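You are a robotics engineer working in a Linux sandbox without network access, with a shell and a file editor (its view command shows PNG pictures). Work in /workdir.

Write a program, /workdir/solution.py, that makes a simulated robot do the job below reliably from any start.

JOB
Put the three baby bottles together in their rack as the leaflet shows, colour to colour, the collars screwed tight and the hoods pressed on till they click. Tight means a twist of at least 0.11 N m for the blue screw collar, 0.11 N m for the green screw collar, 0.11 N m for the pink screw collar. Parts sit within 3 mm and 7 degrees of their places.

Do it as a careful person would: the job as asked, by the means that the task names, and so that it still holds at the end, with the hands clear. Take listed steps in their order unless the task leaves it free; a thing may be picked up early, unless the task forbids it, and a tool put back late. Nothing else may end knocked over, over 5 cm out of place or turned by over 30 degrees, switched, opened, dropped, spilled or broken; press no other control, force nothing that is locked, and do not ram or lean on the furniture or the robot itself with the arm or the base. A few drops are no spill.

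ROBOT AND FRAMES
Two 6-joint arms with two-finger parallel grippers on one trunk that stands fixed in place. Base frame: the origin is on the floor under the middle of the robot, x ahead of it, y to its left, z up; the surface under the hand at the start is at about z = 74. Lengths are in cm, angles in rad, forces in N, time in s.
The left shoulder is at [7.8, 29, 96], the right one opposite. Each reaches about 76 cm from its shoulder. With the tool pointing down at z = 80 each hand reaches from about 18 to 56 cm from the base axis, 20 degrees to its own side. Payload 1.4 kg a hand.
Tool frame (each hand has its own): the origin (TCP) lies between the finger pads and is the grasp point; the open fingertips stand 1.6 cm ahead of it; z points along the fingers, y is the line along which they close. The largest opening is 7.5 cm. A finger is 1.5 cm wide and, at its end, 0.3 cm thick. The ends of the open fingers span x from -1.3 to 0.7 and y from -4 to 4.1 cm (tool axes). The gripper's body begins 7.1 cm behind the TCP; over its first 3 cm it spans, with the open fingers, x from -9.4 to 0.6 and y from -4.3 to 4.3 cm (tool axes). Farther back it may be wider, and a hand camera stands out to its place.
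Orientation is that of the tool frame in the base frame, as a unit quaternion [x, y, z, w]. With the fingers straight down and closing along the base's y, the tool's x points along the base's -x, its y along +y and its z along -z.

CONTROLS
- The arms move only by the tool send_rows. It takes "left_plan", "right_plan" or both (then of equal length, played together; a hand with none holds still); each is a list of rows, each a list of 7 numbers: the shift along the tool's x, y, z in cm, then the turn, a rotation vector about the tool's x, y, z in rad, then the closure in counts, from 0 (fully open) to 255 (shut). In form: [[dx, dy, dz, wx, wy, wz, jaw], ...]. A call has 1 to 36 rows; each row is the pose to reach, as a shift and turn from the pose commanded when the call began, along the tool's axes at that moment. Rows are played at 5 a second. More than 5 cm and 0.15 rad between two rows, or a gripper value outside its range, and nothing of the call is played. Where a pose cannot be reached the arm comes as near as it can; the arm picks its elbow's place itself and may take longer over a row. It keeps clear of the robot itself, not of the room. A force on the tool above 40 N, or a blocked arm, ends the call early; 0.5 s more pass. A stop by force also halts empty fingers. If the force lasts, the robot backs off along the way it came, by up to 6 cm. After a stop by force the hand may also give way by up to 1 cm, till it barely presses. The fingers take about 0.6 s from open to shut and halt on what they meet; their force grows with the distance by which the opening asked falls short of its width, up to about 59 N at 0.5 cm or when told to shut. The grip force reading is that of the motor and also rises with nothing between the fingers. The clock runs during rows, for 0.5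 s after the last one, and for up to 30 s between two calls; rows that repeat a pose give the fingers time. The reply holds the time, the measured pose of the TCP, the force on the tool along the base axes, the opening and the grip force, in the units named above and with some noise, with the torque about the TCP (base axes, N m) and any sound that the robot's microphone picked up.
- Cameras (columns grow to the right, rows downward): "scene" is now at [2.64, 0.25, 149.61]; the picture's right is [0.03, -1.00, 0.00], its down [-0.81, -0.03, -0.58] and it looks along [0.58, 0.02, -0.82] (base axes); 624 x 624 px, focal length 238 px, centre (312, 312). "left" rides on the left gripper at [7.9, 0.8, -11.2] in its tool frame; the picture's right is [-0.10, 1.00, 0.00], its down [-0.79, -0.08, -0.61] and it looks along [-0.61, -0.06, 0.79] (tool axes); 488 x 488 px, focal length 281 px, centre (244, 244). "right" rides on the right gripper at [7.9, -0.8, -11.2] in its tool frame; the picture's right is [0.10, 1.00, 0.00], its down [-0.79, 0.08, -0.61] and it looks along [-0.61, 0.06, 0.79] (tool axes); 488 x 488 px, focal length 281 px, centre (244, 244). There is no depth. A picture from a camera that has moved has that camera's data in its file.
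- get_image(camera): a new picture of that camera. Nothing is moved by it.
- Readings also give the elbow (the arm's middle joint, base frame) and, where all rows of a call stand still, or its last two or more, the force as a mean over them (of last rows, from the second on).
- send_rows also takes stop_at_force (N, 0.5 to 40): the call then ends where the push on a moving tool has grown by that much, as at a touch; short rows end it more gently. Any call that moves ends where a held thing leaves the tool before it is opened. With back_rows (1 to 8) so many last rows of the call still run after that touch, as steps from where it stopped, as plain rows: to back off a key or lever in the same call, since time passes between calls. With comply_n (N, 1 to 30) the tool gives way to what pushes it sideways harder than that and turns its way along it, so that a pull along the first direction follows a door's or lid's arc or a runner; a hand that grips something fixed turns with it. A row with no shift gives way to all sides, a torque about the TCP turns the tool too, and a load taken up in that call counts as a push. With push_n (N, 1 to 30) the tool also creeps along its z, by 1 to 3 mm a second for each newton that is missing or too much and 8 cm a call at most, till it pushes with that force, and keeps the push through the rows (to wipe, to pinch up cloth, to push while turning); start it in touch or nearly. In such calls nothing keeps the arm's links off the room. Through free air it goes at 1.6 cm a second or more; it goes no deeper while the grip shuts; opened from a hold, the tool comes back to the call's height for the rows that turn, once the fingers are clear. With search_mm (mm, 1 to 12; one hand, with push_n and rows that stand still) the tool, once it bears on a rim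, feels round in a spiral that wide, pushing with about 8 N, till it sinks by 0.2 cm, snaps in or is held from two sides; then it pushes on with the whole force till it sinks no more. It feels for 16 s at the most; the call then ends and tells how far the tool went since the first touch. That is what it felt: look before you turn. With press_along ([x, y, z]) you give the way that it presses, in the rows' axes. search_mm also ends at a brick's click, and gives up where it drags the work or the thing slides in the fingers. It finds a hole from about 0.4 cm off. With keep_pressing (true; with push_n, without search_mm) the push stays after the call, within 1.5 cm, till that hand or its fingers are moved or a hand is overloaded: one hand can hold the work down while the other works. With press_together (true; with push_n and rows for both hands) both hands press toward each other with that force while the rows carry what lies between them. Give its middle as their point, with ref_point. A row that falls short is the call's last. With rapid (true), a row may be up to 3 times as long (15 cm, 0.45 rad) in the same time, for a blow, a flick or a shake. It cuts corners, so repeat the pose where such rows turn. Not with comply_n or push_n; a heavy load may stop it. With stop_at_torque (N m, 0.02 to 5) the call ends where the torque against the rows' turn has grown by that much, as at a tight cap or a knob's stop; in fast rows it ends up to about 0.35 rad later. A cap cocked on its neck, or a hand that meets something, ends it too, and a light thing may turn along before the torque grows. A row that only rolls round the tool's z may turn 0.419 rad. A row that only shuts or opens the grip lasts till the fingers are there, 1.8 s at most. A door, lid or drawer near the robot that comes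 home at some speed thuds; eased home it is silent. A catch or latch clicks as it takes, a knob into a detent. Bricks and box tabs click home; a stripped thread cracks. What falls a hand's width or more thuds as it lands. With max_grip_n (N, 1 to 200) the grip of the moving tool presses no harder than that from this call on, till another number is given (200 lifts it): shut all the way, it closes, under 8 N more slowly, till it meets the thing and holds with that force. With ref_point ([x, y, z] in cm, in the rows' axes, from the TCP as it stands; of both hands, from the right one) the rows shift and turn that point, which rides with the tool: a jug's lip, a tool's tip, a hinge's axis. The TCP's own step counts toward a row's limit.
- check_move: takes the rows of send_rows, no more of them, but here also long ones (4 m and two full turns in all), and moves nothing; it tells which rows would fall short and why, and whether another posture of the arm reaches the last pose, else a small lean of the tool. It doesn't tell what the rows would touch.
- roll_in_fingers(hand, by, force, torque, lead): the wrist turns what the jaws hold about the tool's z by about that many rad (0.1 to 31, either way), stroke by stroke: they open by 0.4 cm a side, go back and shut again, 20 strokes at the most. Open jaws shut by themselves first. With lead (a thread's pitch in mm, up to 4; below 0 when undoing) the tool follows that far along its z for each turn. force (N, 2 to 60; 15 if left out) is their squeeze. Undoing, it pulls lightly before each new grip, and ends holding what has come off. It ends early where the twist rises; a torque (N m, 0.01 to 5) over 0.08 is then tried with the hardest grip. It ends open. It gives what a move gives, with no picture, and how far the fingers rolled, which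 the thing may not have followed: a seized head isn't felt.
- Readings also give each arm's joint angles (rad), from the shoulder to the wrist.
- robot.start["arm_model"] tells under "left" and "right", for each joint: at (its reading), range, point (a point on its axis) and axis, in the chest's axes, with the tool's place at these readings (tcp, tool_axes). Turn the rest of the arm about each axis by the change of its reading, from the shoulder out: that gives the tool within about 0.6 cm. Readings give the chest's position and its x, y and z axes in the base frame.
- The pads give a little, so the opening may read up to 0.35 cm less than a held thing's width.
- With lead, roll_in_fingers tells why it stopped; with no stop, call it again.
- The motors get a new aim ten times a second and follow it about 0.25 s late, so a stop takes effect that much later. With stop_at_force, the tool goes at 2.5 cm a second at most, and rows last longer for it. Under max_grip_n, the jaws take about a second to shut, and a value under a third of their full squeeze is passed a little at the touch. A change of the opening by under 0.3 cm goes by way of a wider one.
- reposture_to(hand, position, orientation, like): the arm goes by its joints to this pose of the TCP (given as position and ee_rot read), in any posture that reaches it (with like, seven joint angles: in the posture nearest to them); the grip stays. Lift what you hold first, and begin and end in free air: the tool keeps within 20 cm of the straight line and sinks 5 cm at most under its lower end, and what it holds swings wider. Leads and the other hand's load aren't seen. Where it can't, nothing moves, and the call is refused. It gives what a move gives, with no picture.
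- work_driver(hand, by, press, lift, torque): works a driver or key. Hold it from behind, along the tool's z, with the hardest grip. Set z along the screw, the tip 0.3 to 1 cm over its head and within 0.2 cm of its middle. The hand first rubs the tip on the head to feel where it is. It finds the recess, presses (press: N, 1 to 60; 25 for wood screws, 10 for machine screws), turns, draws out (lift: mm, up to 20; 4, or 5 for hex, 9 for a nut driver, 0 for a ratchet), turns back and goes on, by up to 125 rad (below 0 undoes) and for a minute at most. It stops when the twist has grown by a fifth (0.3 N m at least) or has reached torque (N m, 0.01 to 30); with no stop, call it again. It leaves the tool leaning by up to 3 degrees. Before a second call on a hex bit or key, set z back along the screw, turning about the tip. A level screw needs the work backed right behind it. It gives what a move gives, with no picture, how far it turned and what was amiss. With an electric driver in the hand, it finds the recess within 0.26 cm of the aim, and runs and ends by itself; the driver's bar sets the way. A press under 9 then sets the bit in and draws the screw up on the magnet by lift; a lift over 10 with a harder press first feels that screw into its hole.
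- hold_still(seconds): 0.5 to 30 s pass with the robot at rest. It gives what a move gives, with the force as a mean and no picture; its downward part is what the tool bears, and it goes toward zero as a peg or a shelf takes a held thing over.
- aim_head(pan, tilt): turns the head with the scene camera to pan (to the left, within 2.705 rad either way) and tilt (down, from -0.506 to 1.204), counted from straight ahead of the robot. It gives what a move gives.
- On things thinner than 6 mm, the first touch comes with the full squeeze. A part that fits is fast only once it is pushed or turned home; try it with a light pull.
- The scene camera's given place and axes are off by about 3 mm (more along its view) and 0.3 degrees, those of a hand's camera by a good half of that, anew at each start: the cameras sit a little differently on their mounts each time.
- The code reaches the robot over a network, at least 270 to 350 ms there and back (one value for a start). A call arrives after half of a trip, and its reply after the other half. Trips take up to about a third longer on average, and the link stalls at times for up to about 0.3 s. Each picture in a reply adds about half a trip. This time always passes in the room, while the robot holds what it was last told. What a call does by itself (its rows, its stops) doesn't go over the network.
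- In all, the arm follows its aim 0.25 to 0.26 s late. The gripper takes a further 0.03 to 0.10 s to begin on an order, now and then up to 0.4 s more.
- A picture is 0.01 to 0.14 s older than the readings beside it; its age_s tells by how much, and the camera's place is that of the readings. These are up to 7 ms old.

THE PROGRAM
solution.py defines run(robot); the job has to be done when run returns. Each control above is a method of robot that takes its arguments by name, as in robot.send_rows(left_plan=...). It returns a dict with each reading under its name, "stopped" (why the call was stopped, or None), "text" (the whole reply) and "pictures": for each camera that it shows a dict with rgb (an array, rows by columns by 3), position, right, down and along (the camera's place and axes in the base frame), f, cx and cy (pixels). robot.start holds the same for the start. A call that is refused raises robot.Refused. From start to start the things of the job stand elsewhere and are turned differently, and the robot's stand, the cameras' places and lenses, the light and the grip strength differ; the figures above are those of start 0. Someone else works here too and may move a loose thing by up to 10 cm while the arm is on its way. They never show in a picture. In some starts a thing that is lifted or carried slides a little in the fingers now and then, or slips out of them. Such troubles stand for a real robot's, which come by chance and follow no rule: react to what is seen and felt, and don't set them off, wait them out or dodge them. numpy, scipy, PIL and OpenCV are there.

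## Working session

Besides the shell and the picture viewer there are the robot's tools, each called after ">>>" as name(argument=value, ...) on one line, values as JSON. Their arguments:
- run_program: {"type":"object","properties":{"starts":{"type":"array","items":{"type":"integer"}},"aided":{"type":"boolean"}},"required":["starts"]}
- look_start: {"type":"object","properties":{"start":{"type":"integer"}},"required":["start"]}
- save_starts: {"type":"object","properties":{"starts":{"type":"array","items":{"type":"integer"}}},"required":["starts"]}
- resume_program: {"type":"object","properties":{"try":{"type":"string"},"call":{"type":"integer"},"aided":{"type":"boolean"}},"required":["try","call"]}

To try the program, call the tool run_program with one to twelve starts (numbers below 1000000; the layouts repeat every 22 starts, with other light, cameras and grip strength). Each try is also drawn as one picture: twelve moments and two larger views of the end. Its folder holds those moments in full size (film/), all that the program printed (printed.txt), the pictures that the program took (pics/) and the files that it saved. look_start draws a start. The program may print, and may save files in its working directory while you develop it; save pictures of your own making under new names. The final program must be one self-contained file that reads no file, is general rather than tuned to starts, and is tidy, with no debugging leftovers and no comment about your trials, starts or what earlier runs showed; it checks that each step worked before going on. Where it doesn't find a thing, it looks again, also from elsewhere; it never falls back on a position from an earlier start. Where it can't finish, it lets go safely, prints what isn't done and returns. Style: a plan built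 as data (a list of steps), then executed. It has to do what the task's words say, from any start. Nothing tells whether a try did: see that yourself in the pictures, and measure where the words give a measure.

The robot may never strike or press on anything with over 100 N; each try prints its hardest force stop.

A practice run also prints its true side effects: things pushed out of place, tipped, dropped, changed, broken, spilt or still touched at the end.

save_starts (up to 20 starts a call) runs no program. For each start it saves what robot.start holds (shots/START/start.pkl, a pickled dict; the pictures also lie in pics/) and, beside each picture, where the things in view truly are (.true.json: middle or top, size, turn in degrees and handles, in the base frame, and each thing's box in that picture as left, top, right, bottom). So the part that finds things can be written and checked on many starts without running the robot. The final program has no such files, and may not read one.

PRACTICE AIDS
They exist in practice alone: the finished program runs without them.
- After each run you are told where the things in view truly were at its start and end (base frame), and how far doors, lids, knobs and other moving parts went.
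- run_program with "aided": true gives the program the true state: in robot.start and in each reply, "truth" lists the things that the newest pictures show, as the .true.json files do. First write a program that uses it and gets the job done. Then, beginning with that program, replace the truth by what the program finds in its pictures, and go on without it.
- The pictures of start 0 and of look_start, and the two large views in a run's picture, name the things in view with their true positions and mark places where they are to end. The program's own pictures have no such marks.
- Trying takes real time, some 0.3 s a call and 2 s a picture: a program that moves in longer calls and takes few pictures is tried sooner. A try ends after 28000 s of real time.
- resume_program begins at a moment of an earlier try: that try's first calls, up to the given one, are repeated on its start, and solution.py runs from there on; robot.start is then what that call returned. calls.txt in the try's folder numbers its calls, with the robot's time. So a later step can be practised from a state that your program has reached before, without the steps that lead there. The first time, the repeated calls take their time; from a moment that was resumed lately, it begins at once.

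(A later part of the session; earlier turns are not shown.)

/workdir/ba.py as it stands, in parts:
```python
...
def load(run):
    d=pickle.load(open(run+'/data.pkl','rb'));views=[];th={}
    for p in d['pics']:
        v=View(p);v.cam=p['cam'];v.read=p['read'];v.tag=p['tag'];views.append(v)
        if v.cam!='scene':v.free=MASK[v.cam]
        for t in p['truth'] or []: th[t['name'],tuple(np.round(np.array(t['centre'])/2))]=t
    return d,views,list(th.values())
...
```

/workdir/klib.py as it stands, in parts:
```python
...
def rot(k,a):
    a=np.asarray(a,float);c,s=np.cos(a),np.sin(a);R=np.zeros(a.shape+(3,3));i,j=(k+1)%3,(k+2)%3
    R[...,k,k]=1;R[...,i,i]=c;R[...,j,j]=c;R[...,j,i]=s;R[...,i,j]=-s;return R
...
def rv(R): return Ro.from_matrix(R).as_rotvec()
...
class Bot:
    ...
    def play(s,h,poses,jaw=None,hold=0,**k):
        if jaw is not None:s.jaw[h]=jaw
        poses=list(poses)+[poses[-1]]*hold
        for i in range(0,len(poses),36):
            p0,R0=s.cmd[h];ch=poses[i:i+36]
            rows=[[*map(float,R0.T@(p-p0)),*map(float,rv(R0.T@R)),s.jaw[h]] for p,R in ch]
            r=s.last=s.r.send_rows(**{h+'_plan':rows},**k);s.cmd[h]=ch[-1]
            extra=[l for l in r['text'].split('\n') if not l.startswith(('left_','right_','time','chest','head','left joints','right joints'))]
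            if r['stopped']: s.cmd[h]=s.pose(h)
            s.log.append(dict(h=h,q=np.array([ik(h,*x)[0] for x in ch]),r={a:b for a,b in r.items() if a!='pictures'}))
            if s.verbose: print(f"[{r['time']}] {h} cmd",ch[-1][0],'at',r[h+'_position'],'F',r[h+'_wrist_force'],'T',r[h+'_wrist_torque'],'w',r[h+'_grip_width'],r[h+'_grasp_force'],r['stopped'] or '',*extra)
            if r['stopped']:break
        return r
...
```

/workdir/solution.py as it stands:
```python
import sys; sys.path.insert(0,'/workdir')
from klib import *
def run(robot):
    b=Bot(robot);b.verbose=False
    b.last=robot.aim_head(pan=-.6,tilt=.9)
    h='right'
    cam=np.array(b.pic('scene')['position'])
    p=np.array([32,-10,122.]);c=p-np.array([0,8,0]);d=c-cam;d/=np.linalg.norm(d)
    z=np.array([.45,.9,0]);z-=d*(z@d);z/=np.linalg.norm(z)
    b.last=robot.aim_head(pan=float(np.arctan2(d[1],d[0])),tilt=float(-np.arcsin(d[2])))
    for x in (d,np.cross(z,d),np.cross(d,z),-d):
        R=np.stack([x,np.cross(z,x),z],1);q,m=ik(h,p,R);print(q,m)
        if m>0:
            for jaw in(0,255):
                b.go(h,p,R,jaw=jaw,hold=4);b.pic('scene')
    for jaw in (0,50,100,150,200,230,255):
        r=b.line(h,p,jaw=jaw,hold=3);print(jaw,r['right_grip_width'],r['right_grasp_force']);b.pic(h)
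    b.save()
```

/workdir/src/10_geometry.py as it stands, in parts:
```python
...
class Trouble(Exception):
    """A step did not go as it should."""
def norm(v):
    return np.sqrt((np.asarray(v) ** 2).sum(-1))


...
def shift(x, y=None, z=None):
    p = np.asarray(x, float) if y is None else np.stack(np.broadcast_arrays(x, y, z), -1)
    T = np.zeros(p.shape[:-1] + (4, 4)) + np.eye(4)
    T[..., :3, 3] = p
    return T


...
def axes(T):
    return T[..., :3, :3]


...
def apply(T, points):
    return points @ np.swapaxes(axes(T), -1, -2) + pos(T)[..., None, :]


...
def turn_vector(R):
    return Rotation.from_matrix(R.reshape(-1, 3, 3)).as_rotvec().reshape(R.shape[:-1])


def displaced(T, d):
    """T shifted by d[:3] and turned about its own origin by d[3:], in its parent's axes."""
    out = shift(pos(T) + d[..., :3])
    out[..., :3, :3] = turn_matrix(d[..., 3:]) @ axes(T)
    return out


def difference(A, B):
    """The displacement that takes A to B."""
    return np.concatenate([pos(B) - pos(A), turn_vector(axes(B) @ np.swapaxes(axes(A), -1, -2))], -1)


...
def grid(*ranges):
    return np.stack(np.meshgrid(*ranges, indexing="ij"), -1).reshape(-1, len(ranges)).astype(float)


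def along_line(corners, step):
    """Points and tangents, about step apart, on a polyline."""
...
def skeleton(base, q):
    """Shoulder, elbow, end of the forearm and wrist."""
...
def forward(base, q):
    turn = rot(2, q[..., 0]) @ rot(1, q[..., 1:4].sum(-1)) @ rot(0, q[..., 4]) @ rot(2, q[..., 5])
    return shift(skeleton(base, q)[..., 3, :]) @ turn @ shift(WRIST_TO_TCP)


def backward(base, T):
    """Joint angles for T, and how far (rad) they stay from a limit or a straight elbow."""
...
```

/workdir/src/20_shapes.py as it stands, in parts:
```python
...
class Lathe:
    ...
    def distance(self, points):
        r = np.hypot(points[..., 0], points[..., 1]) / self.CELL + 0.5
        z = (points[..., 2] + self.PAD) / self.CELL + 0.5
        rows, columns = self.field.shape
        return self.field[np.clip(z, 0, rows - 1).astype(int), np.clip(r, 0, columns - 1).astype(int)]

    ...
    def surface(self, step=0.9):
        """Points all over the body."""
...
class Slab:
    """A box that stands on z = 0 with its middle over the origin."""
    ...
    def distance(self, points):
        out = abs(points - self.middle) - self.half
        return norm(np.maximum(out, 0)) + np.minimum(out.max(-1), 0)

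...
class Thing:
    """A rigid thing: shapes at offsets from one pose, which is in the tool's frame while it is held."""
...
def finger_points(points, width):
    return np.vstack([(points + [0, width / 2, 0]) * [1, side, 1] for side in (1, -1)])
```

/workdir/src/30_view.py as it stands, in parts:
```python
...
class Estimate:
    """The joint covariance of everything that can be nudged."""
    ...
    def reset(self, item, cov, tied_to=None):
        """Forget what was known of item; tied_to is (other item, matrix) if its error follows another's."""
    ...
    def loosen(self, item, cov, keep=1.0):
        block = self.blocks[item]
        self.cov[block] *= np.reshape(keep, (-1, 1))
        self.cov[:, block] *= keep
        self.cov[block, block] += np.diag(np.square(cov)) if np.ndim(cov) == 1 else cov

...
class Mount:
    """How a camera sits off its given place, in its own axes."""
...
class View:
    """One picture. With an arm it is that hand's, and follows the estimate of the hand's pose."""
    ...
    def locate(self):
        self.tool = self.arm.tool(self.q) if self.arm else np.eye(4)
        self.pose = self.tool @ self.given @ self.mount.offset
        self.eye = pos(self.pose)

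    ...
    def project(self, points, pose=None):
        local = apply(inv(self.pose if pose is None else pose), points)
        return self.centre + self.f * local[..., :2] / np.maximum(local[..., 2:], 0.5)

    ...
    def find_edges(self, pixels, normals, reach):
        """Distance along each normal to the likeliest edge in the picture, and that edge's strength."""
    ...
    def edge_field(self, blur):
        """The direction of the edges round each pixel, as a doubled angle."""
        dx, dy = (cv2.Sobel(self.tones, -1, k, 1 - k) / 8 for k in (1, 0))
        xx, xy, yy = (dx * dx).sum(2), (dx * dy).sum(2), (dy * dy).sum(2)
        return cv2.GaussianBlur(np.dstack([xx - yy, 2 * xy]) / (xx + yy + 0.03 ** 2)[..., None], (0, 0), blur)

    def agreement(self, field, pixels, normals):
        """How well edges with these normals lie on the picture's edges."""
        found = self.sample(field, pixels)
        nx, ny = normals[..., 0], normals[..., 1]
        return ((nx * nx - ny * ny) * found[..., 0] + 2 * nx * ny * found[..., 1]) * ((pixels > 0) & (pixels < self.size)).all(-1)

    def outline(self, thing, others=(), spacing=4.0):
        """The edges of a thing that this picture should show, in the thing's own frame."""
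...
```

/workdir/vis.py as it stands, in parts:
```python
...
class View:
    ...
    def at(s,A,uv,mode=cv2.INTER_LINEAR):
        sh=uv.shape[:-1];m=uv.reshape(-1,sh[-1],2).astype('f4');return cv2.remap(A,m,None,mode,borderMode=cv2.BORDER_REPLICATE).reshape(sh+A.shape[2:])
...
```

```bash
cd /workdir/src && cat > 40_fit.py <<'E'
class Fit:
    """Brings the estimate into line with one picture."""

    def __init__(self, view, things, estimate):
        self.view, self.estimate = view, estimate
        self.things = [thing for thing in things if thing.holder in (None, view.arm)]
        self.total = np.zeros(len(estimate.cov))
        self.information = np.zeros_like(estimate.cov)
        self.support, self.count, self.outlines = {}, {}, {}
        self.random = np.random.default_rng(0)
        self.trace()

    def trace(self, things=None):
        for thing in things or self.things:
            self.outlines[thing] = self.view.outline(thing, self.things)

    def edges(self, thing):
        points, tangents = self.outlines[thing]
        pose = thing.pose()
        return apply(pose, points), tangents @ axes(pose).T

    def nudge(self, d):
        self.total += d
        self.estimate.nudge(d)
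        self.view.locate()

    def search(self, cov, pixels_at, normals, blurs):
        """The displacement, drawn from cov, under which edges agree best with the picture."""
        values, vectors = np.linalg.eigh(cov)
        root = vectors * np.sqrt(np.maximum(values, 0))
        spread = norm(pixels_at(root.T) - pixels_at(np.zeros((1, 6)))).mean(1)
        best = np.zeros((1, 6))
        for k, blur in enumerate(blurs):
            if blur > 1.5 * spread.max() and k < len(blurs) - 1:
                continue
            first = len(best) == 1
            count = int(np.clip(25 * np.prod(1 + 1.5 * spread / blur), 100, 2500)) if first else 400
            noise = self.random.normal(size=(count, 6)) * (1.3 if first else np.minimum(0.7, 0.8 * blur / (spread + 1e-9)))
            trial = np.vstack([best, best[np.arange(count) % len(best)] + noise])
            field = self.view.edge_field(blur)
            score = np.concatenate([self.view.agreement(field, pixels_at(part @ root.T), normals).mean(1)
                                    for part in np.array_split(trial, 1 + count // 400)])
            best = trial[np.argsort((trial ** 2).sum(1) * 0.004 / blur - score)[:8]]
        return root @ best[0]

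    def take(self, item, link, d):
        """Nudge everything as is likeliest if link @ item's error is d."""
        block = self.estimate.blocks[item]
        cross = self.estimate.cov[:, block] @ link.T
        self.nudge(cross @ np.linalg.solve(link @ cross[block], d))

    def find_hand(self, leave_out=()):
        view = self.view
        found = [self.edges(thing) for thing in self.things if not thing.holder and thing not in leave_out]
        points, tangents = map(np.vstack, zip(*found))
        if len(points) > 20:
            points, tangents = points[::1 + len(points) // 350], tangents[::1 + len(points) // 350]
            link, camera = view.arm.error_map(view.q), view.given @ view.mount.offset
            d = self.search(link @ self.estimate.of(view.arm) @ link.T, lambda d: view.project(points, displaced(view.tool, d) @ camera),
                            view.normals(points, tangents)[1], (5, 2.5, 1.3))
            self.take(view.arm, link, d)
            self.trace()

    def find_thing(self, thing):
        points, tangents = self.outlines[thing]
        if len(points) > 8:
            parent = self.view.tool if thing.holder else np.eye(4)
            d = self.search(self.estimate.of(thing), lambda d: self.view.project(apply(parent @ displaced(thing.local, d), points)),
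                            self.view.normals(*self.edges(thing))[1], (5, 2.5, 1.3))
            self.take(thing, np.eye(6), d)
            self.trace([thing])

    def measure(self, thing, points, tangents, reach):
        """Normal equations from the edges of one thing (None: the fingers)."""
        view, blocks = self.view, self.estimate.blocks
        pixels, normals = view.normals(points, tangents)
        miss, strength = view.find_edges(pixels, normals, reach)
        pull = np.c_[normals * view.f, -(normals * (pixels - view.centre)).sum(1)] @ axes(view.pose).T
        pull /= ((points - view.eye) @ view.pose[:3, 2])[:, None]

        def about(origin, frame=np.eye(4)):
            return np.c_[pull @ axes(frame), np.cross(points - origin, pull) @ axes(frame)]

        columns = {view.mount: -about(view.eye, view.tool @ view.given)}
        if thing:
            columns[thing] = about(pos(thing.pose()), view.tool if thing.holder else np.eye(4))
            if view.arm and not thing.holder:
                columns[view.arm] = -about(pos(view.tool)) @ view.arm.error_map(view.q)
        self.support[thing], self.count[thing] = ((abs(miss) < 1.2) & (strength > 0.025)).mean(), len(miss)
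        weight = (strength > 0.02) / (1 + (miss / (0.3 * reach)) ** 2) ** 2 * min(1, 40 / len(miss)) / 0.6 ** 2
        J = np.hstack(list(columns.values()))
        return np.r_[tuple(blocks[item] for item in columns)], J.T @ (J * weight[:, None]), J.T @ (weight * miss)

    def refine(self, reaches, leave_out=(), least=0.0):
        view, cov = self.view, self.estimate.cov
        for reach in reaches:
            found = [(thing, *self.edges(thing)) for thing in self.things if thing not in leave_out]
            if view.arm and not view.arm.held and view.width > 2.2:
                points, tangents = along_line(FINGER_OUTLINE, 0.2)
                found.append((None, apply(view.tool, finger_points(points, view.width)), finger_points(tangents, 0) @ axes(view.tool).T))
            self.information, slope = np.zeros_like(cov), np.zeros(len(cov))
            for thing, points, tangents in found:
                if len(points) >= 6:
                    index, information, pull = self.measure(thing, points, tangents, reach)
                    if self.support[thing] >= least:
                        self.information[np.ix_(index, index)] += information
                        slope[index] += pull
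            total = cov @ np.linalg.solve(np.eye(len(cov)) + self.information @ cov, slope + self.information @ self.total)
            self.nudge(total - self.total)

    def quality(self):
        """The share of the expected edges that were found."""
        seen = [thing for thing in self.support if thing and not thing.holder]
        return sum(self.support[thing] * self.count[thing] for thing in seen) / (1 + sum(self.count[thing] for thing in seen))

    def commit(self):
        cov = self.estimate.cov
        cov = cov @ np.linalg.inv(np.eye(len(cov)) + self.information @ cov)
        self.estimate.cov = (cov + cov.T) / 2

    def undo(self):
        self.nudge(-self.total)
E
cat > 50_arm.py <<'E'
# ---------------------------------------------------------------------------
# An arm: where its tool truly is, and how to move it in spite of its friction.
# ---------------------------------------------------------------------------

FRICTION = np.array([0.005, 0.019, 0.020, 0.018, 0.014, 0.016])
ERROR_SPREAD = np.r_[rad([3.5, 2.0, 1.5]), [0.45] * 3, [0.3] * 12, [0.15] * 3, [rad(0.5)] * 3]
OPEN = 7.5


class Arm:
    def __init__(self, robot, name, side):
        self.robot, self.name, self.side = robot, name, side
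        self.base = np.array([6.0, 30.0 * side, 96.0])
        self.error = np.zeros(len(ERROR_SPREAD))
        self.mount = Mount()
        self.held = None
        self.jaw = 0
        self.read(robot.start)
        self.seen_at = self.q
        self.command = self.q
        self.heading, self.sag = np.zeros(6), np.zeros(6)
        self.spheres = np.vstack([HAND_SPHERES, [8.6, 0.8 * side, -12, 2.0]])

    def read(self, reply):
        j = reply[self.name + "_joint angles"]
        self.q = np.array([-self.side * j[0], j[1], j[3], j[4], self.side * (np.pi / 2 - j[5]), -self.side * j[6]])
        self.width = reply[self.name + "_grip_width"]
        self.force = np.array(reply[self.name + "_wrist_force"])
        self.torque = np.array(reply[self.name + "_wrist_torque"])

    # The tool's true pose is the read one, displaced by wrist offsets, a smooth field and a local rest.

    def error_map(self, q):
        swivel = rot(2, q[..., 0])
        pitched = swivel @ rot(1, q[..., 1:4].sum(-1))
        M = np.zeros(q.shape[:-1] + (6, len(ERROR_SPREAD)))
        M[..., 3:, :3] = np.stack([swivel[..., :3, 1], pitched[..., :3, 0], (pitched @ rot(0, q[..., 4]))[..., :3, 2]], -1)
        terms = [1 + 0 * q[..., 0], q[..., 0] + 0.3 * self.side, 2 * (q[..., 1:4].sum(-1) - 2.6), q[..., 4], q[..., 2] - 1.4]
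        M[..., :3, 3:18] = np.concatenate([axes(swivel) * term[..., None, None] for term in terms], -1)
        M[..., 18:] = np.eye(6)
        return M

    def nudge(self, d):
        self.error = self.error + d

    def age(self, estimate):
        """The local rest holds only near the posture where it was seen."""
        moved = difference(forward(self.base, self.seen_at), forward(self.base, self.q))
        keep = np.ones(len(self.error))
        keep[18:] = np.exp(-(0.3 + norm(moved[:3]) + 20 * norm(moved[3:])) / 25)
        self.error = self.error * keep
        estimate.loosen(self, ERROR_SPREAD * np.sqrt(1 - keep ** 2), keep)
        self.seen_at = self.q

    def tool(self, q=None):
        q = self.q if q is None else q
        return displaced(forward(self.base, q), self.error_map(q) @ self.error)

    def solve(self, T):
        """The joint readings at which the tool truly is at T, and their margin."""
        q, margin = backward(self.base, T)
        for _ in range(3):
            q, margin = backward(self.base, displaced(T, -self.error_map(q) @ self.error))
        return q, margin

    def links(self, q):
        """Spheres along the upper arm, the forearm and the wrist."""
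        joints = skeleton(self.base, q)
        spots = [(0, 0.6, 4.5), (0, 0.8, 4.5), (0, 1, 6.5), (1, 0.2, 6.5), (1, 0.4, 5.5), (1, 0.6, 5), (1, 0.8, 4.5), (1, 1, 5), (2, 0.6, 4.5), (2, 1, 4)]
        return np.stack([joints[..., k, :] * (1 - t) + joints[..., k + 1, :] * t for k, t, _ in spots], -2), np.array([r for *_, r in spots])

    def send(self, commands, jaws=None, **options):
        """Play commanded joint angles; returns the robot's last reply."""
        jaws = [self.jaw] * len(commands) if jaws is None else jaws
        rows, last = [], self.command
        for q, jaw in zip(np.clip(commands, JOINT_LOW + [0, 0, 0.3, 0, 0, 0], JOINT_HIGH), jaws):
            step = difference(forward(self.base, last), forward(self.base, q))
            pieces = int(max(norm(step[:3]) / 4.6, norm(step[3:]) / 0.14)) + 1
            rows += [(last + (q - last) * k / pieces, jaw) for k in range(1, pieces + 1)]
            last = q
        for start in range(0, len(rows), 36):
            joints, jaws = zip(*rows[start:start + 36])
            steps = inv(forward(self.base, self.command)) @ forward(self.base, np.array(joints))
            plan = np.c_[pos(steps), turn_vector(axes(steps)), jaws].tolist()
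            reply = self.robot.send_rows(**{self.name + "_plan": plan}, **options)
            self.read(reply)
            self.command, self.jaw = joints[-1], jaws[-1]
            if reply["stopped"]:
                self.command, self.heading = self.q, np.zeros(6)
                break
        return reply

    def follow(self, path, load=0.0, jaws=None, rest=1, **options):
        """Move so that the readings follow path: each command leads its joint by the friction that it has to overcome."""
        before, commands, last = self.q, [], self.q
        for q in path:
            moving = abs(q - last) > 0.0008
            self.heading = np.where(moving, np.sign(q - last), self.heading)
            last = np.where(moving, q, last)
            commands.append(q + self.sag + self.heading * FRICTION + load)
        reply = self.send(commands + commands[-1:] * rest, None if jaws is None else list(jaws) + list(jaws[-1:]) * rest, **options)
        if not reply["stopped"] and not np.any(load):
            lead = self.command - self.q
            slid = (self.q - before) * self.heading > 0.0015
            self.sag = np.where(slid, lead - self.heading * FRICTION, np.clip(self.sag, lead - FRICTION, lead + FRICTION))
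        return reply

    def joint_path(self, waypoints, speed=1.0):
        """Rows through joint waypoints, easing in and out."""
        waypoints = np.vstack([self.q, waypoints])
        dense = np.vstack([np.linspace(a, b, 12, endpoint=False) for a, b in zip(waypoints[:-1], waypoints[1:])] + [waypoints[-1:]])
        poses = forward(self.base, dense)
        steps = difference(poses[:-1], poses[1:])
        length = np.r_[0, np.cumsum(np.maximum(norm(steps[:, :3]) / 4.2, norm(steps[:, 3:]) / 0.125) / speed + 1e-6)]
        pace = np.ones(int(length[-1]) + 2)
        pace[[0, -1]] = 0.5
        marks = np.cumsum(pace) / pace.sum() * length[-1]
        return np.stack([np.interp(marks, length, column) for column in dense.T], 1)

    def straight(self, goal, step=1.0):
        """Joint readings along the straight way from the tool's pose to goal."""
        start = self.tool()
        d = difference(start, goal)
        count = int(max(norm(d[:3]) / step, norm(d[3:]) / 0.1)) + 1
        path, margin = self.solve(displaced(start, d * np.linspace(0, 1, count + 1)[1:, None]))
        if margin.min() < 0:
            raise Trouble("the way is out of reach")
        return path

    def settle(self, goal, tolerance=0.08, tries=4):
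        for _ in range(tries):
            miss = difference(self.tool(), goal)
            if norm(miss[:3]) < tolerance and norm(miss[3:]) < rad(2):
                break
            self.follow(self.straight(goal))

    def jaw_for(self, width):
        return float(np.clip(255 * (1 - (width - 0.05) / OPEN), 0, 255))

    def grip(self, width, rows=3, **options):
        return self.send([self.command] * rows, [self.jaw_for(width)] * rows, **options)
E
cat > 60_world.py <<'E'
# ---------------------------------------------------------------------------
# The world: the things, the room round them and ways that keep clear of both.
# ---------------------------------------------------------------------------

PLATFORM = Thing("platform", shift(3.5, 0, 60), pieces=[(np.eye(4), Slab(25, 88, 30))])
ON_TABLE = np.array([1, 1, 0.02, 0.003, 0.003, 0.02])
FAR = 4.0


class World:
    def __init__(self, robot):
        self.robot = robot
        self.estimate = Estimate()
        self.arms = [Arm(robot, "left", 1), Arm(robot, "right", -1)]
        self.head = Mount()
        self.things, self.room, self.walls = [], [PLATFORM], []
        self.random = np.random.default_rng(0)
        self.estimate.reset(self.head, np.r_[0.3, 0.3, 0.4, rad([0.3] * 3)])
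        for arm in self.arms:
            self.estimate.reset(arm, ERROR_SPREAD)
            self.estimate.reset(arm.mount, np.r_[[0.15] * 3, rad([0.17] * 3)])

    def add(self, thing, spread):
        self.things.append(thing)
        self.estimate.reset(thing, spread)
        return thing

    def other(self, arm):
        return self.arms[arm is self.arms[0]]

    def view(self, arm=None):
        name = arm.name if arm else "scene"
        picture = self.robot.get_image(camera=name)["pictures"][name]
        if arm:
            arm.age(self.estimate)
        return View(picture, arm.mount if arm else self.head, arm)

    def look(self, arm=None, loose=()):
        """Take a picture and correct the estimate by it; loose things are searched for on their own."""
        fit = Fit(self.view(arm), self.things, self.estimate)
        if arm:
            fit.find_hand()
        fit.refine((4, 3), leave_out=loose)
        for thing in loose:
            fit.find_thing(thing)
        fit.refine((3, 3))
        fit.trace()
        fit.refine((2, 2), least=0.3)
        fit.commit()
        return fit

    def clearances(self, arm, q, width, held=None, ignore=()):
        """Gaps (cm) at the postures q, one column for each obstacle near; held are points in the tool's frame."""
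        fingers = finger_points(FINGER_POINTS, width)
        hand = np.vstack([fingers, arm.spheres[:, :3]] + ([] if held is None else [held]))
        centres, sizes = arm.links(q)
        points = np.concatenate([apply(arm.tool(q), hand), centres], 1)
        radii = np.r_[np.zeros(len(fingers)), arm.spheres[:, 3], np.zeros(len(hand) - len(fingers) - len(arm.spheres)), sizes]
        gaps = [(points[..., 2] - TABLE - radii).min(1)]
        gaps += [(points @ normal - offset - radii).min(1) for normal, offset in self.walls]
        low, high = points.min((0, 1)), points.max((0, 1))
        for thing in self.things + self.room:
            if thing.holder or thing in ignore:
                continue
            gap = np.full(len(q), FAR)
            for offset, shape in thing.pieces:
                pose = thing.pose() @ offset
                middle = apply(pose, shape.middle[None])[0]
                box = (abs(axes(pose)) @ shape.half if isinstance(shape, Slab) else shape.reach) + FAR
                if (middle + box + 6.5 > low).all() and (middle - box - 6.5 < high).all():
                    which, point = np.nonzero(abs(points[..., 2] - middle[2]) - radii < np.max(box * UP))
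                    near = (abs(points[which, point] - middle) - radii[point, None] < box).all(1)
                    which, point = which[near], point[near]
                    np.minimum.at(gap, which, shape.distance(apply(inv(pose), points[which, point])) - radii[point])
            if gap.min() < FAR:
                gaps.append(gap)
        return np.minimum(np.stack(gaps, 1), FAR)

    def apart(self, arm, q):
        """The gap between an arm at the postures q and the other arm."""
        def bulk(arm, q):
            centres, sizes = arm.links(q)
            hand = apply(forward(arm.base, q), np.array([[0, 0, -1], [-4.4, 0, -7], [-4.4, 0, -14], [7, 0, -12]]))
            return np.concatenate([centres, hand], -2), np.r_[sizes, 5, 7, 4, 3.5]

        (mine, r), (theirs, s) = bulk(arm, q), bulk(self.other(arm), self.other(arm).q)
        return (norm(mine[:, :, None] - theirs) - r[:, None] - s).min((1, 2))

    def route(self, arm, goal, width):
        """Joint waypoints to goal that keep the arm and what it holds clear of everything."""
        held = apply(arm.held.local, arm.held.shape.surface(1.3)) if arm.held else None
        ends = self.clearances(arm, np.array([arm.q, goal]), width, held).min(1)

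        def shortfall(way):
            way = np.vstack([arm.q, way])
            counts = [int(abs((b - a) * [60, 50, 45, 25, 20, 12]).sum() / 2.5) + 2 for a, b in zip(way[:-1], way[1:])]
            q = np.vstack([np.linspace(a, b, n) for a, b, n in zip(way[:-1], way[1:], counts)])
            tcp = pos(forward(arm.base, q))
            needed = np.minimum(2.5, np.minimum(ends[0] + 0.2 * norm(tcp - tcp[0]), ends[1] + 0.2 * norm(tcp - tcp[-1])) - 0.25)
            gaps = np.minimum(self.clearances(arm, q, width, held).min(1), self.apart(arm, q) - 1)
            return max((needed - gaps).max(), 0)

        def raised(q, height):
            lifted, margin = arm.solve(shift(0, 0, height) @ arm.tool(q))
            return lifted if margin > 0.05 else q - height / 55 * np.array([0, 1, 0, 0, 0, 0])

        ways = [[goal]]
        for a, b in sorted(grid([0, 4, 8, 13, 19], [0, 4, 8, 13, 19]).tolist(), key=sum)[1:]:
            ways.append([raised(arm.q, a)] * (a > 0) + [raised(goal, b)] * (b > 0) + [goal])
        for _ in range(40):
            a, b = raised(arm.q, self.random.uniform(3, 15)), raised(goal, self.random.uniform(3, 15))
            via = (a + b) / 2 + self.random.normal(size=6) * [0.15, 0.3, 0.3, 0.3, 0.3, 0.5] - [0, 0.25, 0, 0, 0, 0]
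            ways.append([a, np.clip(via, JOINT_LOW + [0, 0.1, 0.6, 0.1, 0.1, 0.1], JOINT_HIGH - 0.1), b, goal])
        tried = []
        for way in ways:
            tried.append(shortfall(way))
            if tried[-1] == 0:
                return way
        if min(tried) > 0.7:
            raise Trouble("no free way was found")
        return ways[int(np.argmin(tried))]

    def travel(self, arm, goal, width=None, speed=1.0):
        """Go to a posture (or a pose of the tool) by a free way, the fingers opening to width meanwhile."""
        if goal.ndim == 2:
            goal, margin = arm.solve(goal)
            if margin < 0:
                raise Trouble("the place is out of reach")
        path = arm.joint_path(self.route(arm, goal, max(arm.width, width or 0)), speed)
        jaws = None if width is None else [arm.jaw] * (len(path) // 3) + [arm.jaw_for(width)] * (len(path) - len(path) // 3)
        reply = arm.follow(path, jaws=jaws)
        if reply["stopped"]:
            raise Trouble(f"the {arm.name} arm was stopped: {reply['stopped']}")

    def park(self, arm):
        self.travel(arm, np.array([0.1 * arm.side, -0.45, 1.55, 1.35, 0, 0]))

    def attach(self, arm, thing, spread):
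        thing.local, thing.holder, arm.held, thing.seat = inv(arm.tool()) @ thing.local, arm, thing, None
        self.estimate.reset(thing, spread)

    def detach(self, arm, spread):
        thing = arm.held
        thing.local, thing.holder, arm.held = thing.pose(), None, None
        self.estimate.reset(thing, spread)
E
cd /workdir && cat > build.py <<'E'
import glob,sys
src='\n\n'.join(open(f).read().strip()+'\n' for f in sorted(glob.glob('/workdir/src/[0-9]*.py')))
open('/workdir/S.py','w').write(src)
if len(sys.argv)>1:
    if sys.argv[1]=='final': open('/workdir/solution.py','w').write(src)
    else: open('/workdir/solution.py','w').write(src+'\n\n'+open('/workdir/devhook.py').read()+'\n\n'+open(sys.argv[1]).read())
E
python3 build.py && python3 -c "
from S import *
np.set_printoptions(precision=2,suppress=True)
b=np.array([6,30,96.])
for q in ([.1,-.45,1.55,1.35,0,0],[.1,-.3,1.4,1.4,0,0],[0,-.6,1.7,1.4,0,0]):
    q=np.array(q);print(forward(b,q),skeleton(b,q),backward(b,forward(b,q)))
print(len(FINGER_POINTS),{k:len(s.surface()) for k,s in SHAPES.items()})
"; python3 - <<'E'
import pickle,numpy as np
from ba import *
sc=pickle.load(open('/workdir/tmp/scenes2.pkl','rb'))
for views,B in sc:
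    print([(b.k,b.p.round(1).tolist(),round(np.degrees(rv(b.R)[2]),1)) for b in B[:6]])
d,views,th=load('runs/005_start0')
for t in th:print(t)
E
```

```text
[[ -0.77  -0.1    0.63  27.46]
 [ -0.08   1.     0.06  32.15]
 [ -0.64   0.    -0.77 114.92]
 [  0.     0.     0.     1.  ]] [[  7.99  30.2   96.  ]
 [ -3.44  29.05 119.77]
 [ 15.58  30.96 136.23]
 [ 20.28  31.43 130.53]] (array([ 0.1 , -0.45,  1.55,  1.35, -0.  , -0.  ]), np.float64(0.1859999999999995))
[[ -0.8   -0.1    0.6   30.05]
 [ -0.08   1.     0.06  32.41]
 [ -0.6    0.    -0.8  115.8 ]
 [  0.     0.     0.     1.  ]] [[  7.99  30.2   96.  ]
 [  0.23  29.42 121.22]
 [ 19.24  31.33 137.68]
 [ 23.65  31.77 131.75]] (array([ 0.1, -0.3,  1.4,  1.4, -0. , -0. ]), np.float64(0.13600000000000034))
[[ -0.8    0.     0.6   23.06]
 [  0.     1.     0.    30.  ]
 [ -0.6    0.    -0.8  112.36]
 [  0.     0.     0.     1.  ]] [[  8.    30.    96.  ]
 [ -6.91  30.   117.79]
 [ 12.21  30.   134.25]
 [ 16.64  30.   128.32]] (array([ 0. , -0.6,  1.7,  1.4, -0. ,  0. ]), np.float64(0.13600000000000012))
45 {'bottle': 273, 'tube': 58, 'insert': 22, 'teat': 53, 'collar': 102, 'hood': 118}
[('plate', [51.3, -2.2, 74.0], np.float64(-0.0)), ('ring', [51.2, -11.4, 74.0], np.float64(-0.0)), ('ring', [51.2, -2.2, 74.0], np.float64(0.0)), ('ring', [51.2, 7.1, 74.0], np.float64(0.0)), ('board', [46.7, 27.5, 74.0], np.float64(1.4)), ('board', [48.3, -32.8, 74.0], np.float64(0.1))]
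[('plate', [51.3, -2.2, 74.0], np.float64(-0.0)), ('ring', [51.3, -11.4, 74.0], np.float64(-0.0)), ('ring', [51.3, -2.2, 74.0], np.float64(0.0)), ('ring', [51.3, 7.1, 74.0], np.float64(0.0)), ('board', [48.2, 30.5, 74.0], np.float64(-2.0)), ('board', [48.3, -32.8, 74.0], np.float64(0.1))]
[('plate', [46.3, 2.8, 74.0], np.float64(-0.1)), ('ring', [46.3, -6.5, 74.0], np.float64(-0.0)), ('ring', [46.3, 2.8, 74.0], np.float64(0.0)), ('ring', [46.4, 12.0, 74.0], np.float64(0.0)), ('board', [43.4, 33.4, 74.0], np.float64(0.1)), ('board', [41.8, -26.2, 74.0], np.float64(-2.0))]
[('plate', [41.2, -2.1, 74.0], np.float64(-0.1)), ('ring', [41.2, -11.4, 74.0], np.float64(0.0)), ('ring', [41.2, -2.2, 74.0], np.float64(0.0)), ('ring', [41.2, 7.1, 74.0], np.float64(0.0)), ('board', [38.4, 28.4, 74.0], np.float64(-0.0)), ('board', [38.3, -32.8, 74.0], np.float64(0.1))]
{'name': 'blue baby bottle', 'centre': [49.1, 46.9, 78.9], 'size': [5.1, 5.1, 9.8], 'yaw': -101.0, 'tilt': 0, 'foot_top_z': [74.0, 83.8]}
{'name': 'vent tube', 'centre': [47.9, 34.0, 76.1], 'size': [4.1, 4.1, 9.0], 'yaw': 148.0, 'tilt': 78, 'foot_top_z': [72.8, 79.3]}
{'name': 'vent insert', 'centre': [42.9, 20.4, 75.7], 'size': [2.3, 2.3, 1.8], 'yaw': 146.0, 'tilt': 0, 'foot_top_z': [74.8, 76.6]}
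{'name': 'bottle teat', 'centre': [45.8, -20.5, 77.1], 'size': [4.1, 4.1, 4.7], 'yaw': -33.0, 'tilt': 0, 'foot_top_z': [74.8, 79.5]}
{'name': 'green baby bottle', 'centre': [76.5, 29.6, 78.9], 'size': [5.1, 5.1, 9.8], 'yaw': -33.0, 'tilt': 0, 'foot_top_z': [74.0, 83.8]}
{'name': 'vent tube', 'centre': [36.0, 36.6, 76.0], 'size': [4.1, 4.1, 9.0], 'yaw': 159.0, 'tilt': 79, 'foot_top_z': [72.4, 79.6]}
{'name': 'vent insert', 'centre': [35.5, 19.9, 75.7], 'size': [2.3, 2.3, 1.8], 'yaw': 39.0, 'tilt': 0, 'foot_top_z': [74.8, 76.6]}
{'name': 'bottle teat', 'centre': [36.2, -40.1, 77.1], 'size': [4.1, 4.1, 4.7], 'yaw': 78.0, 'tilt': 0, 'foot_top_z': [74.8, 79.5]}
{'name': 'pink baby bottle', 'centre': [37.7, -3.5, 78.9], 'size': [5.1, 5.1, 9.8], 'yaw': -147.0, 'tilt': 0, 'foot_top_z': [74.0, 83.8]}
{'name': 'vent tube', 'centre': [33.4, 42.5, 75.3], 'size': [4.1, 4.1, 9.0], 'yaw': 111.0, 'tilt': 78, 'foot_top_z': [72.0, 78.5]}
{'name': 'vent insert', 'centre': [53.8, 26.1, 75.7], 'size': [2.3, 2.3, 1.8], 'yaw': 56.0, 'tilt': 0, 'foot_top_z': [74.8, 76.6]}
{'name': 'bottle teat', 'centre': [62.0, -7.3, 76.3], 'size': [4.1, 4.1, 4.7], 'yaw': 125.0, 'tilt': 0, 'foot_top_z': [74.0, 78.7]}
{'name': 'blue screw collar', 'centre': [45.6, -51.4, 75.3], 'size': [5.1, 5.1, 2.6], 'yaw': 6.0, 'tilt': 0, 'foot_top_z': [74.0, 76.6]}
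{'name': 'blue teat hood', 'centre': [45.3, -41.1, 77.2], 'size': [5.0, 5.0, 4.8], 'yaw': -123.0, 'tilt': 0, 'foot_top_z': [74.8, 79.6]}
{'name': 'green screw collar', 'centre': [46.6, -31.8, 76.1], 'size': [5.1, 5.1, 2.6], 'yaw': 138.0, 'tilt': 0, 'foot_top_z': [74.8, 77.4]}
{'name': 'green teat hood', 'centre': [62.2, -35.2, 77.2], 'size': [5.0, 5.0, 4.8], 'yaw': -79.0, 'tilt': 0, 'foot_top_z': [74.8, 79.6]}
```

```bash
cd /workdir && cat > devhook.py <<'E'
# ---- development hook ----
import pickle, os, time as _time
np.set_printoptions(precision=2, suppress=True, linewidth=200)
import sys as _sys, types as _types
_S = _types.ModuleType('S'); _sys.modules['S'] = _S
for _n, _v in list(globals().items()):
    if isinstance(_v, type) and _v.__module__ == __name__:
        _v.__module__ = 'S'; setattr(_S, _n, _v)
LOG = open('log.txt', 'a', buffering=1)
def log(*a): print(*a, file=LOG)
class Rec:
    def __init__(s, r, n=0): s.r = r; s.start = r.start; s.Refused = r.Refused; s.n = n; s.t = 0; s.truth = None; s.f = open('calls.pkl', 'ab')
    def __getattr__(s, k):
        def call(**a):
            r = getattr(s.r, k)(**a); s.n += 1; s.t = r.get('time', s.t)
            if r.get('truth') and k == 'get_image': s.truth = r['truth']
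            extra = [l for l in r['text'].split('\n') if not l.startswith(('left_', 'right_', 'time', 'chest', 'head', 'left joints', 'right joints', 'taken'))]
            if extra or r.get('stopped'): log(f'  #{s.n} t={s.t} !!', r.get('stopped') or '', *extra)
            s.last = r
            return r
        return call
def snapshot(obj, name):
    class P(pickle.Pickler):
        def persistent_id(s, o):
            if isinstance(o, Rec): return 'robot'
            for k, v in _shared().items():
                if o is v: return k
    with open(name, 'wb') as f: P(f).dump(obj)
def _shared(): return dict(SHAPES, RING=RING, POST=POST, PLATE=PLATE, BOARD=BOARD)
def restore(name, robot=None):
    class U(pickle.Unpickler):
        def persistent_load(s, k): return robot if k == 'robot' else _shared()[k]
    return U(open(name, 'rb')).load()
def overlay(fit, sc=2):
    v = fit.view; im = cv2.resize(np.ascontiguousarray(v.rgb[..., ::-1]), None, fx=sc, fy=sc, interpolation=cv2.INTER_CUBIC)
    for t in fit.things:
        P = fit.edges(t)[0]
        if len(P):
            col = (0, 0, 255) if fit.support.get(t, 0) < .5 else (0, 255, 255)
            for a, b in (v.project(P) + .5) * sc:
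                if 0 <= a < im.shape[1] - 1 and 0 <= b < im.shape[0] - 1: im[int(b):int(b) + 2, int(a):int(a) + 2] = col
    return im
_follow = Arm.follow
def follow(s, path, load=0.0, *a, **k):
    q0, sag = s.q, s.sag; r = _follow(s, path, load, *a, **k)
    pickle.dump(dict(n=s.robot.n, arm=s.name, q0=q0, path=np.array(path), cmd=s.command, q=s.q, sag=sag, heading=s.heading, load=load, F=s.force, T=s.torque, held=str(s.held)), s.robot.f); s.robot.f.flush()
    d = difference(s.tool(path[-1]), s.tool())
    log(f'  #{s.robot.n} t={s.robot.t} {s.name[0]} {len(path)}r at', pos(s.tool()), 'miss', d[:3], 'dq', np.round((s.q - path[-1]) * 1e3).astype(int), 'F', s.force, 'T', s.torque, 'w', s.width)
    return r
Arm.follow = follow
_view = World.view
def view(s, arm=None):
    v = _view(s, arm); os.makedirs('snap', exist_ok=True)
    tones, v.tones = v.tones, None; rgb, v.rgb = v.rgb, cv2.imencode('.png', v.rgb)[1]; cover, v.cover = v.cover, cv2.imencode('.png', v.cover)[1]
    snapshot((s, v, s.robot.truth), f'snap/{s.robot.n:04d}.pkl'); v.tones, v.rgb, v.cover = tones, rgb, cover
    return v
World.view = view
_commit = Fit.commit
def commit(s):
    _commit(s); w = s.view; rob = ROBOT[0]
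    cv2.imwrite(f'snap/{rob.n:04d}.jpg', overlay(s))
    msg = ''
    if w.arm:
        d = w.arm.error_map(w.q) @ s.total[s.estimate.blocks[w.arm]]; msg = f'{w.arm.name[0]} dp {d[:3]} dw {np.degrees(d[3:]).round(1)}'
    moved = [f'{t}:{s.total[s.estimate.blocks[t]][:3]}/{np.degrees(norm(s.total[s.estimate.blocks[t]][3:])):.0f}d s{s.support.get(t, 0):.2f}' for t in s.things if t.holder or norm(s.total[s.estimate.blocks[t]][:3]) > .12]
    log(f'  #{rob.n} LOOK q={s.quality():.2f} n={sum(s.count.values())}', msg, *moved[:5])
Fit.commit = commit
ROBOT = [None]
def kind_of(n): return 'hood' if 'hood' in n else n.split()[-1]
def true_pose(t):
    T = rot(2, rad(t['yaw'])) @ rot(0, rad(t['tilt'])) if t['tilt'] else np.eye(4)
    return shift(t['centre']) @ T @ shift(0, 0, -t['size'][2] / 2)
def tell(rob, *words):
    for t in rob.truth or []:
        if any(w in t['name'] for w in words): log('    TRUTH', t['name'], t['centre'], 'yaw', t['yaw'], 'tilt', t['tilt'])
E
cat > src/70_handling.py <<'E'
# ---------------------------------------------------------------------------
# Choosing grasps.
# ---------------------------------------------------------------------------

# Where a part may be pinched: height on its axis, how far ahead of the TCP that point lies, the width there and a cost.
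PINCHES = {
    "bottle": [(6.4, 0.3, 5.1, 0.0), (9.3, 0.7, 4.2, 0.4)],
    "tube": [(7.8, 0.5, 4.05, 0.0)],
    "insert": [(1.75, 1.05, 2.2, 0.0)],
    "teat": [(1.7, 0.8, 3.14, 0.0)],
    "collar": [(1.45, 0.7, 5.1, 0.0)],
    "hood": [(2.4, 0.4, 4.95, 0.0)],
}
SPINS = rad(np.arange(0, 360, 7.5))


class Hold:
    """The tool's pose on a part, but for a spin about the part's axis."""

    def __init__(self, pose, width, cost=0.0):
        self.pose, self.width, self.cost = pose, width, cost
        self.opening = min(OPEN, width + 1.8)


def holds_for(kind, leans):
    return [Hold(shift(0, 0, height) @ rot(1, np.pi - rad(lean)) @ shift(0, 0, -ahead), width, cost)
            for height, ahead, width, cost in PINCHES[kind] for lean in leans]


def rate(world, arm, tools, opening, lifts, ignore=()):
    """What it costs to come straight down on each of these tool poses; infinite where it cannot be done."""
    q, margin = arm.solve(shift(0, 0, np.array(lifts))[:, None] @ tools)
    margin = margin.min(0)
    cost = np.full(len(tools), np.inf)
    able = np.flatnonzero((margin > 0.05) & (tools[:, 2, 2] < 0.3))
    if len(able):
        gaps = world.clearances(arm, q[:, able].reshape(-1, 6), opening, ignore=ignore).reshape(len(lifts), len(able), -1).min(0)
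        tilt = np.arccos(-tools[able, 2, 2])
        cost[able] = (3 * (np.maximum(1.2 - gaps, 0) ** 2).sum(1) + 60 * np.maximum(0.25 - margin[able], 0) ** 2 + 0.5 * tilt ** 2
                      + 0.1 * (q[0, able, 4:] ** 2).sum(1) + np.where(gaps.min(1) < 0.12, np.inf, 0))
    return cost
E
cat > tmp/x1.py <<'E'
def furnish(w, v, x, y):
    ring=[(shift(0,k*RING_PITCH,0),RING) for k in (1,0,-1)]
    w.rack=w.add(Thing('rack',shift(x,y,TABLE),pieces=[(np.eye(4),PLATE)]+ring),ON_TABLE*[.5,.5,1,1,1,1])
    w.boards=[w.add(Thing('board',shift(x-2.9,y+s*30.5,TABLE),pieces=[(np.eye(4),BOARD)]+[(shift(k*9.5,0,0),POST) for k in (-1,0,1) if s>0]),ON_TABLE*[1.5,1.5,1,1,1,1]) for s in (1,-1)]
    w.walls=[(np.array([0,-1.,0]),-(y+63))]
    w.room.append(Thing('leaflet',shift(x+25,y,TABLE),pieces=[(np.eye(4),Slab(14,46,30))]))
def begin(robot):
    rob=ROBOT[0]=Rec(robot);w=World(rob)
    for a in w.arms:w.park(a)
    rob.aim_head(pan=0,tilt=1.0)
    v=w.view();furnish(w,v,51.3,-2.2)
    for t in rob.truth:
        k=kind_of(t['name'])
        if k in SHAPES:w.add(Thing(k,true_pose(t),t['name'].split()[0] if k in('bottle','collar','hood') else None),np.r_[.1,.1,.05,[.02 if t['tilt'] else .003]*3])
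    f=Fit(v,w.things,w.estimate)
    for t in [w.rack]+w.boards:f.find_thing(t)
    f.refine((3,2,2));f.commit()
    return rob,w
def near(w,kind,x,y): return min((t for t in w.things if t.kind==kind),key=lambda t:norm(t.middle()[:2]-[x,y]))
def choose(w,arm,thing,seat,leans,pinch=None):
    best=None
    for h in holds_for(thing.kind,leans):
        if pinch and abs(h.width-pinch)>.1:continue
        a=rate(w,arm,thing.pose()@rot(2,SPINS)@h.pose,h.opening,(0,1.5,3,6))
        if np.isinf(a.min()):continue
        b=rate(w,arm,seat@rot(2,SPINS)@h.pose,h.width+1.2,(0,2,4,7),ignore=[thing]) if seat is not None else np.zeros(1)
        c=a.min()+b.min()+h.cost
        if best is None or c<best[0]:best=c,h,SPINS[a.argmin()]
    log('choose',thing,best[0],'lean',np.degrees(np.arccos(-best[1].pose[2,2])).round(),'w',best[1].width,'spin',np.degrees(best[2]))
    return best[1:]
def up(T,z):return shift(0,0,z)@T
def pick(w,arm,thing,hold,spin,force=20):
    log('PICK',thing)
    goal=lambda:thing.pose()@rot(2,spin)@hold.pose
    top=apply(thing.pose(),thing.shape.surface())[:,2].max();rise=top+3.7-goal()[2,3]
    w.travel(arm,up(goal(),rise),hold.opening)
    w.estimate.loosen(thing,np.r_[.2,.2,.03,[.01]*3]);w.look(arm,[thing])
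    arm.follow(arm.straight(up(goal(),rise-1.5)));arm.settle(up(goal(),rise-1.5),.2);w.look(arm)
    arm.follow(arm.straight(goal()));arm.settle(goal());w.look(arm);arm.settle(goal())
    r=arm.grip(0,5,max_grip_n=force);log('gripped',arm.width,r[arm.name+'_grasp_force'])
    w.attach(arm,thing,np.r_[.15,.15,.15,[.04]*3]);
    arm.follow(arm.straight(up(arm.tool(),4)));w.look(arm,[thing]);tell(w.robot,thing.kind)
    log('inhand',pos(thing.local),thing.local[:3,2],'planned',pos(inv(hold.pose)),inv(hold.pose)[:3,2])
def place(w,arm,seat,entry,stop=0.,width=None,release=True):
    thing=arm.held;log('PLACE',thing);width=arm.width
    c=rate(w,arm,seat()@rot(2,SPINS)@inv(thing.local),width+1.2,(stop,2,4,entry+2.5));spin=SPINS[c.argmin()];log('cost',c.min())
    goal=lambda:seat()@rot(2,spin)@inv(thing.local)
    w.travel(arm,up(goal(),entry+2.5));w.estimate.loosen(thing,np.r_[.05,.05,.05,[.01]*3]);w.look(arm,[thing])
    arm.follow(arm.straight(up(goal(),entry+.5)));arm.settle(up(goal(),entry+.5));w.look(arm);arm.settle(up(goal(),entry+.4));w.look(arm);tell(w.robot,thing.kind)
    arm.follow(arm.straight(up(goal(),stop),.5));arm.settle(up(goal(),stop),.12,2);w.look(arm);tell(w.robot,thing.kind)
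    if release:let_go(w,arm,seat)
    return goal
def let_go(w,arm,seat):
    thing=arm.held
    arm.grip(arm.width+1.6);w.detach(arm,np.r_[.1,.1,.2,[.02]*3]);thing.local=seat()
    w.look(arm,[thing]);tell(w.robot,thing.kind)
    arm.follow(arm.straight(up(arm.tool(),5)));w.look(arm);log('seated',thing,pos(thing.local),thing.local[:3,2],'seat',pos(seat()))
def mark(w,name): snapshot(w,name+'.pkl');log('MARK',name,w.robot.n);print('MARK',name,w.robot.n)
E
cat tmp/x1.py > tmp/e.py; cat >> tmp/e.py <<'E'
def run(robot):
    rob,w=begin(robot);L,R=w.arms
    b=near(w,'bottle',37.7,-3.5);seat=lambda:w.rack.pose()@shift(0,-RING_PITCH,.6)
    pick(w,R,b,*choose(w,R,b,seat(),range(0,70,5)));place(w,R,seat,2.2)
    w.park(R);mark(w,'bottle')
E
python3 build.py tmp/e.py; python3 -c "import ast;ast.parse(open('solution.py').read())"
```

```text
(no output)
```

>>> run_program(starts=[0], aided=true)

```text
start 0: the program ran to its end; ended at 70 s after 47 calls; force stops 0; side effects: none; picture: runs/007_start0/film.png
truly, at the start (base frame, cm): blue baby bottle middle [49.1, 46.9, 78.9], turned -101.0 degrees; vent tube middle [47.9, 34.0, 76.1], turned 148.0 degrees; vent insert middle [42.9, 20.4, 75.7], turned 146.0 degrees; bottle teat middle [45.8, -20.5, 77.1], turned -33.0 degrees; green baby bottle middle [76.5, 29.6, 78.9], turned -33.0 degrees; vent tube middle [36.0, 36.6, 76.0], turned 159.0 degrees; vent insert middle [35.5, 19.9, 75.7], turned 39.0 degrees; bottle teat middle [36.2, -40.1, 77.1], turned 78.0 degrees; pink baby bottle middle [37.7, -3.5, 78.9], turned -147.0 degrees; vent tube middle [33.4, 42.5, 75.3], turned 111.0 degrees; vent insert middle [53.8, 26.1, 75.7], turned 56.0 degrees; bottle teat middle [62.0, -7.3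, 76.3], turned 125.0 degrees; blue screw collar middle [45.6, -51.4, 75.3], turned 6.0 degrees; blue teat hood middle [45.3, -41.1, 77.2], turned -123.0 degrees; green screw collar middle [46.6, -31.8, 76.1], turned 138.0 degrees; green teat hood middle [62.2, -35.2, 77.2], turned -79.0 degrees
truly, at the end (base frame, cm): blue baby bottle middle [49.1, 46.9, 78.9], turned -101.0 degrees; vent tube middle [47.9, 34.0, 76.1], turned 148.0 degrees; vent insert middle [42.9, 20.4, 75.7], turned 146.0 degrees; bottle teat middle [45.8, -20.5, 77.1], turned -33.0 degrees; green baby bottle middle [76.5, 29.6, 78.9], turned -33.0 degrees; vent tube middle [36.0, 36.6, 76.0], turned 159.0 degrees; vent insert middle [35.5, 19.9, 75.7], turned 39.0 degrees; bottle teat middle [36.2, -40.1, 77.1], turned 78.0 degrees; pink baby bottle middle [51.3, -11.4, 79.7], turned -161.0 degrees; vent tube middle [33.4, 42.5, 75.3], turned 111.0 degrees; vent insert middle [53.8, 26.1, 75.7], turned 56.0 degrees; bottle teat middle [62.0, -7.3, 76.3], turned 125.0 degrees; blue screw collar middle [45.6, -51.4, 75.3], turned 6.0 degrees; blue teat hood middle [45.3, -41.1, 77.2], turned -123.0 degrees; green screw collar middle [46.6, -31.8, 76.1], turned 138.0 degrees; green teat hood middle [62.2, -35.2, 77.2], turned -79.0 degrees
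MARK bottle 47
```

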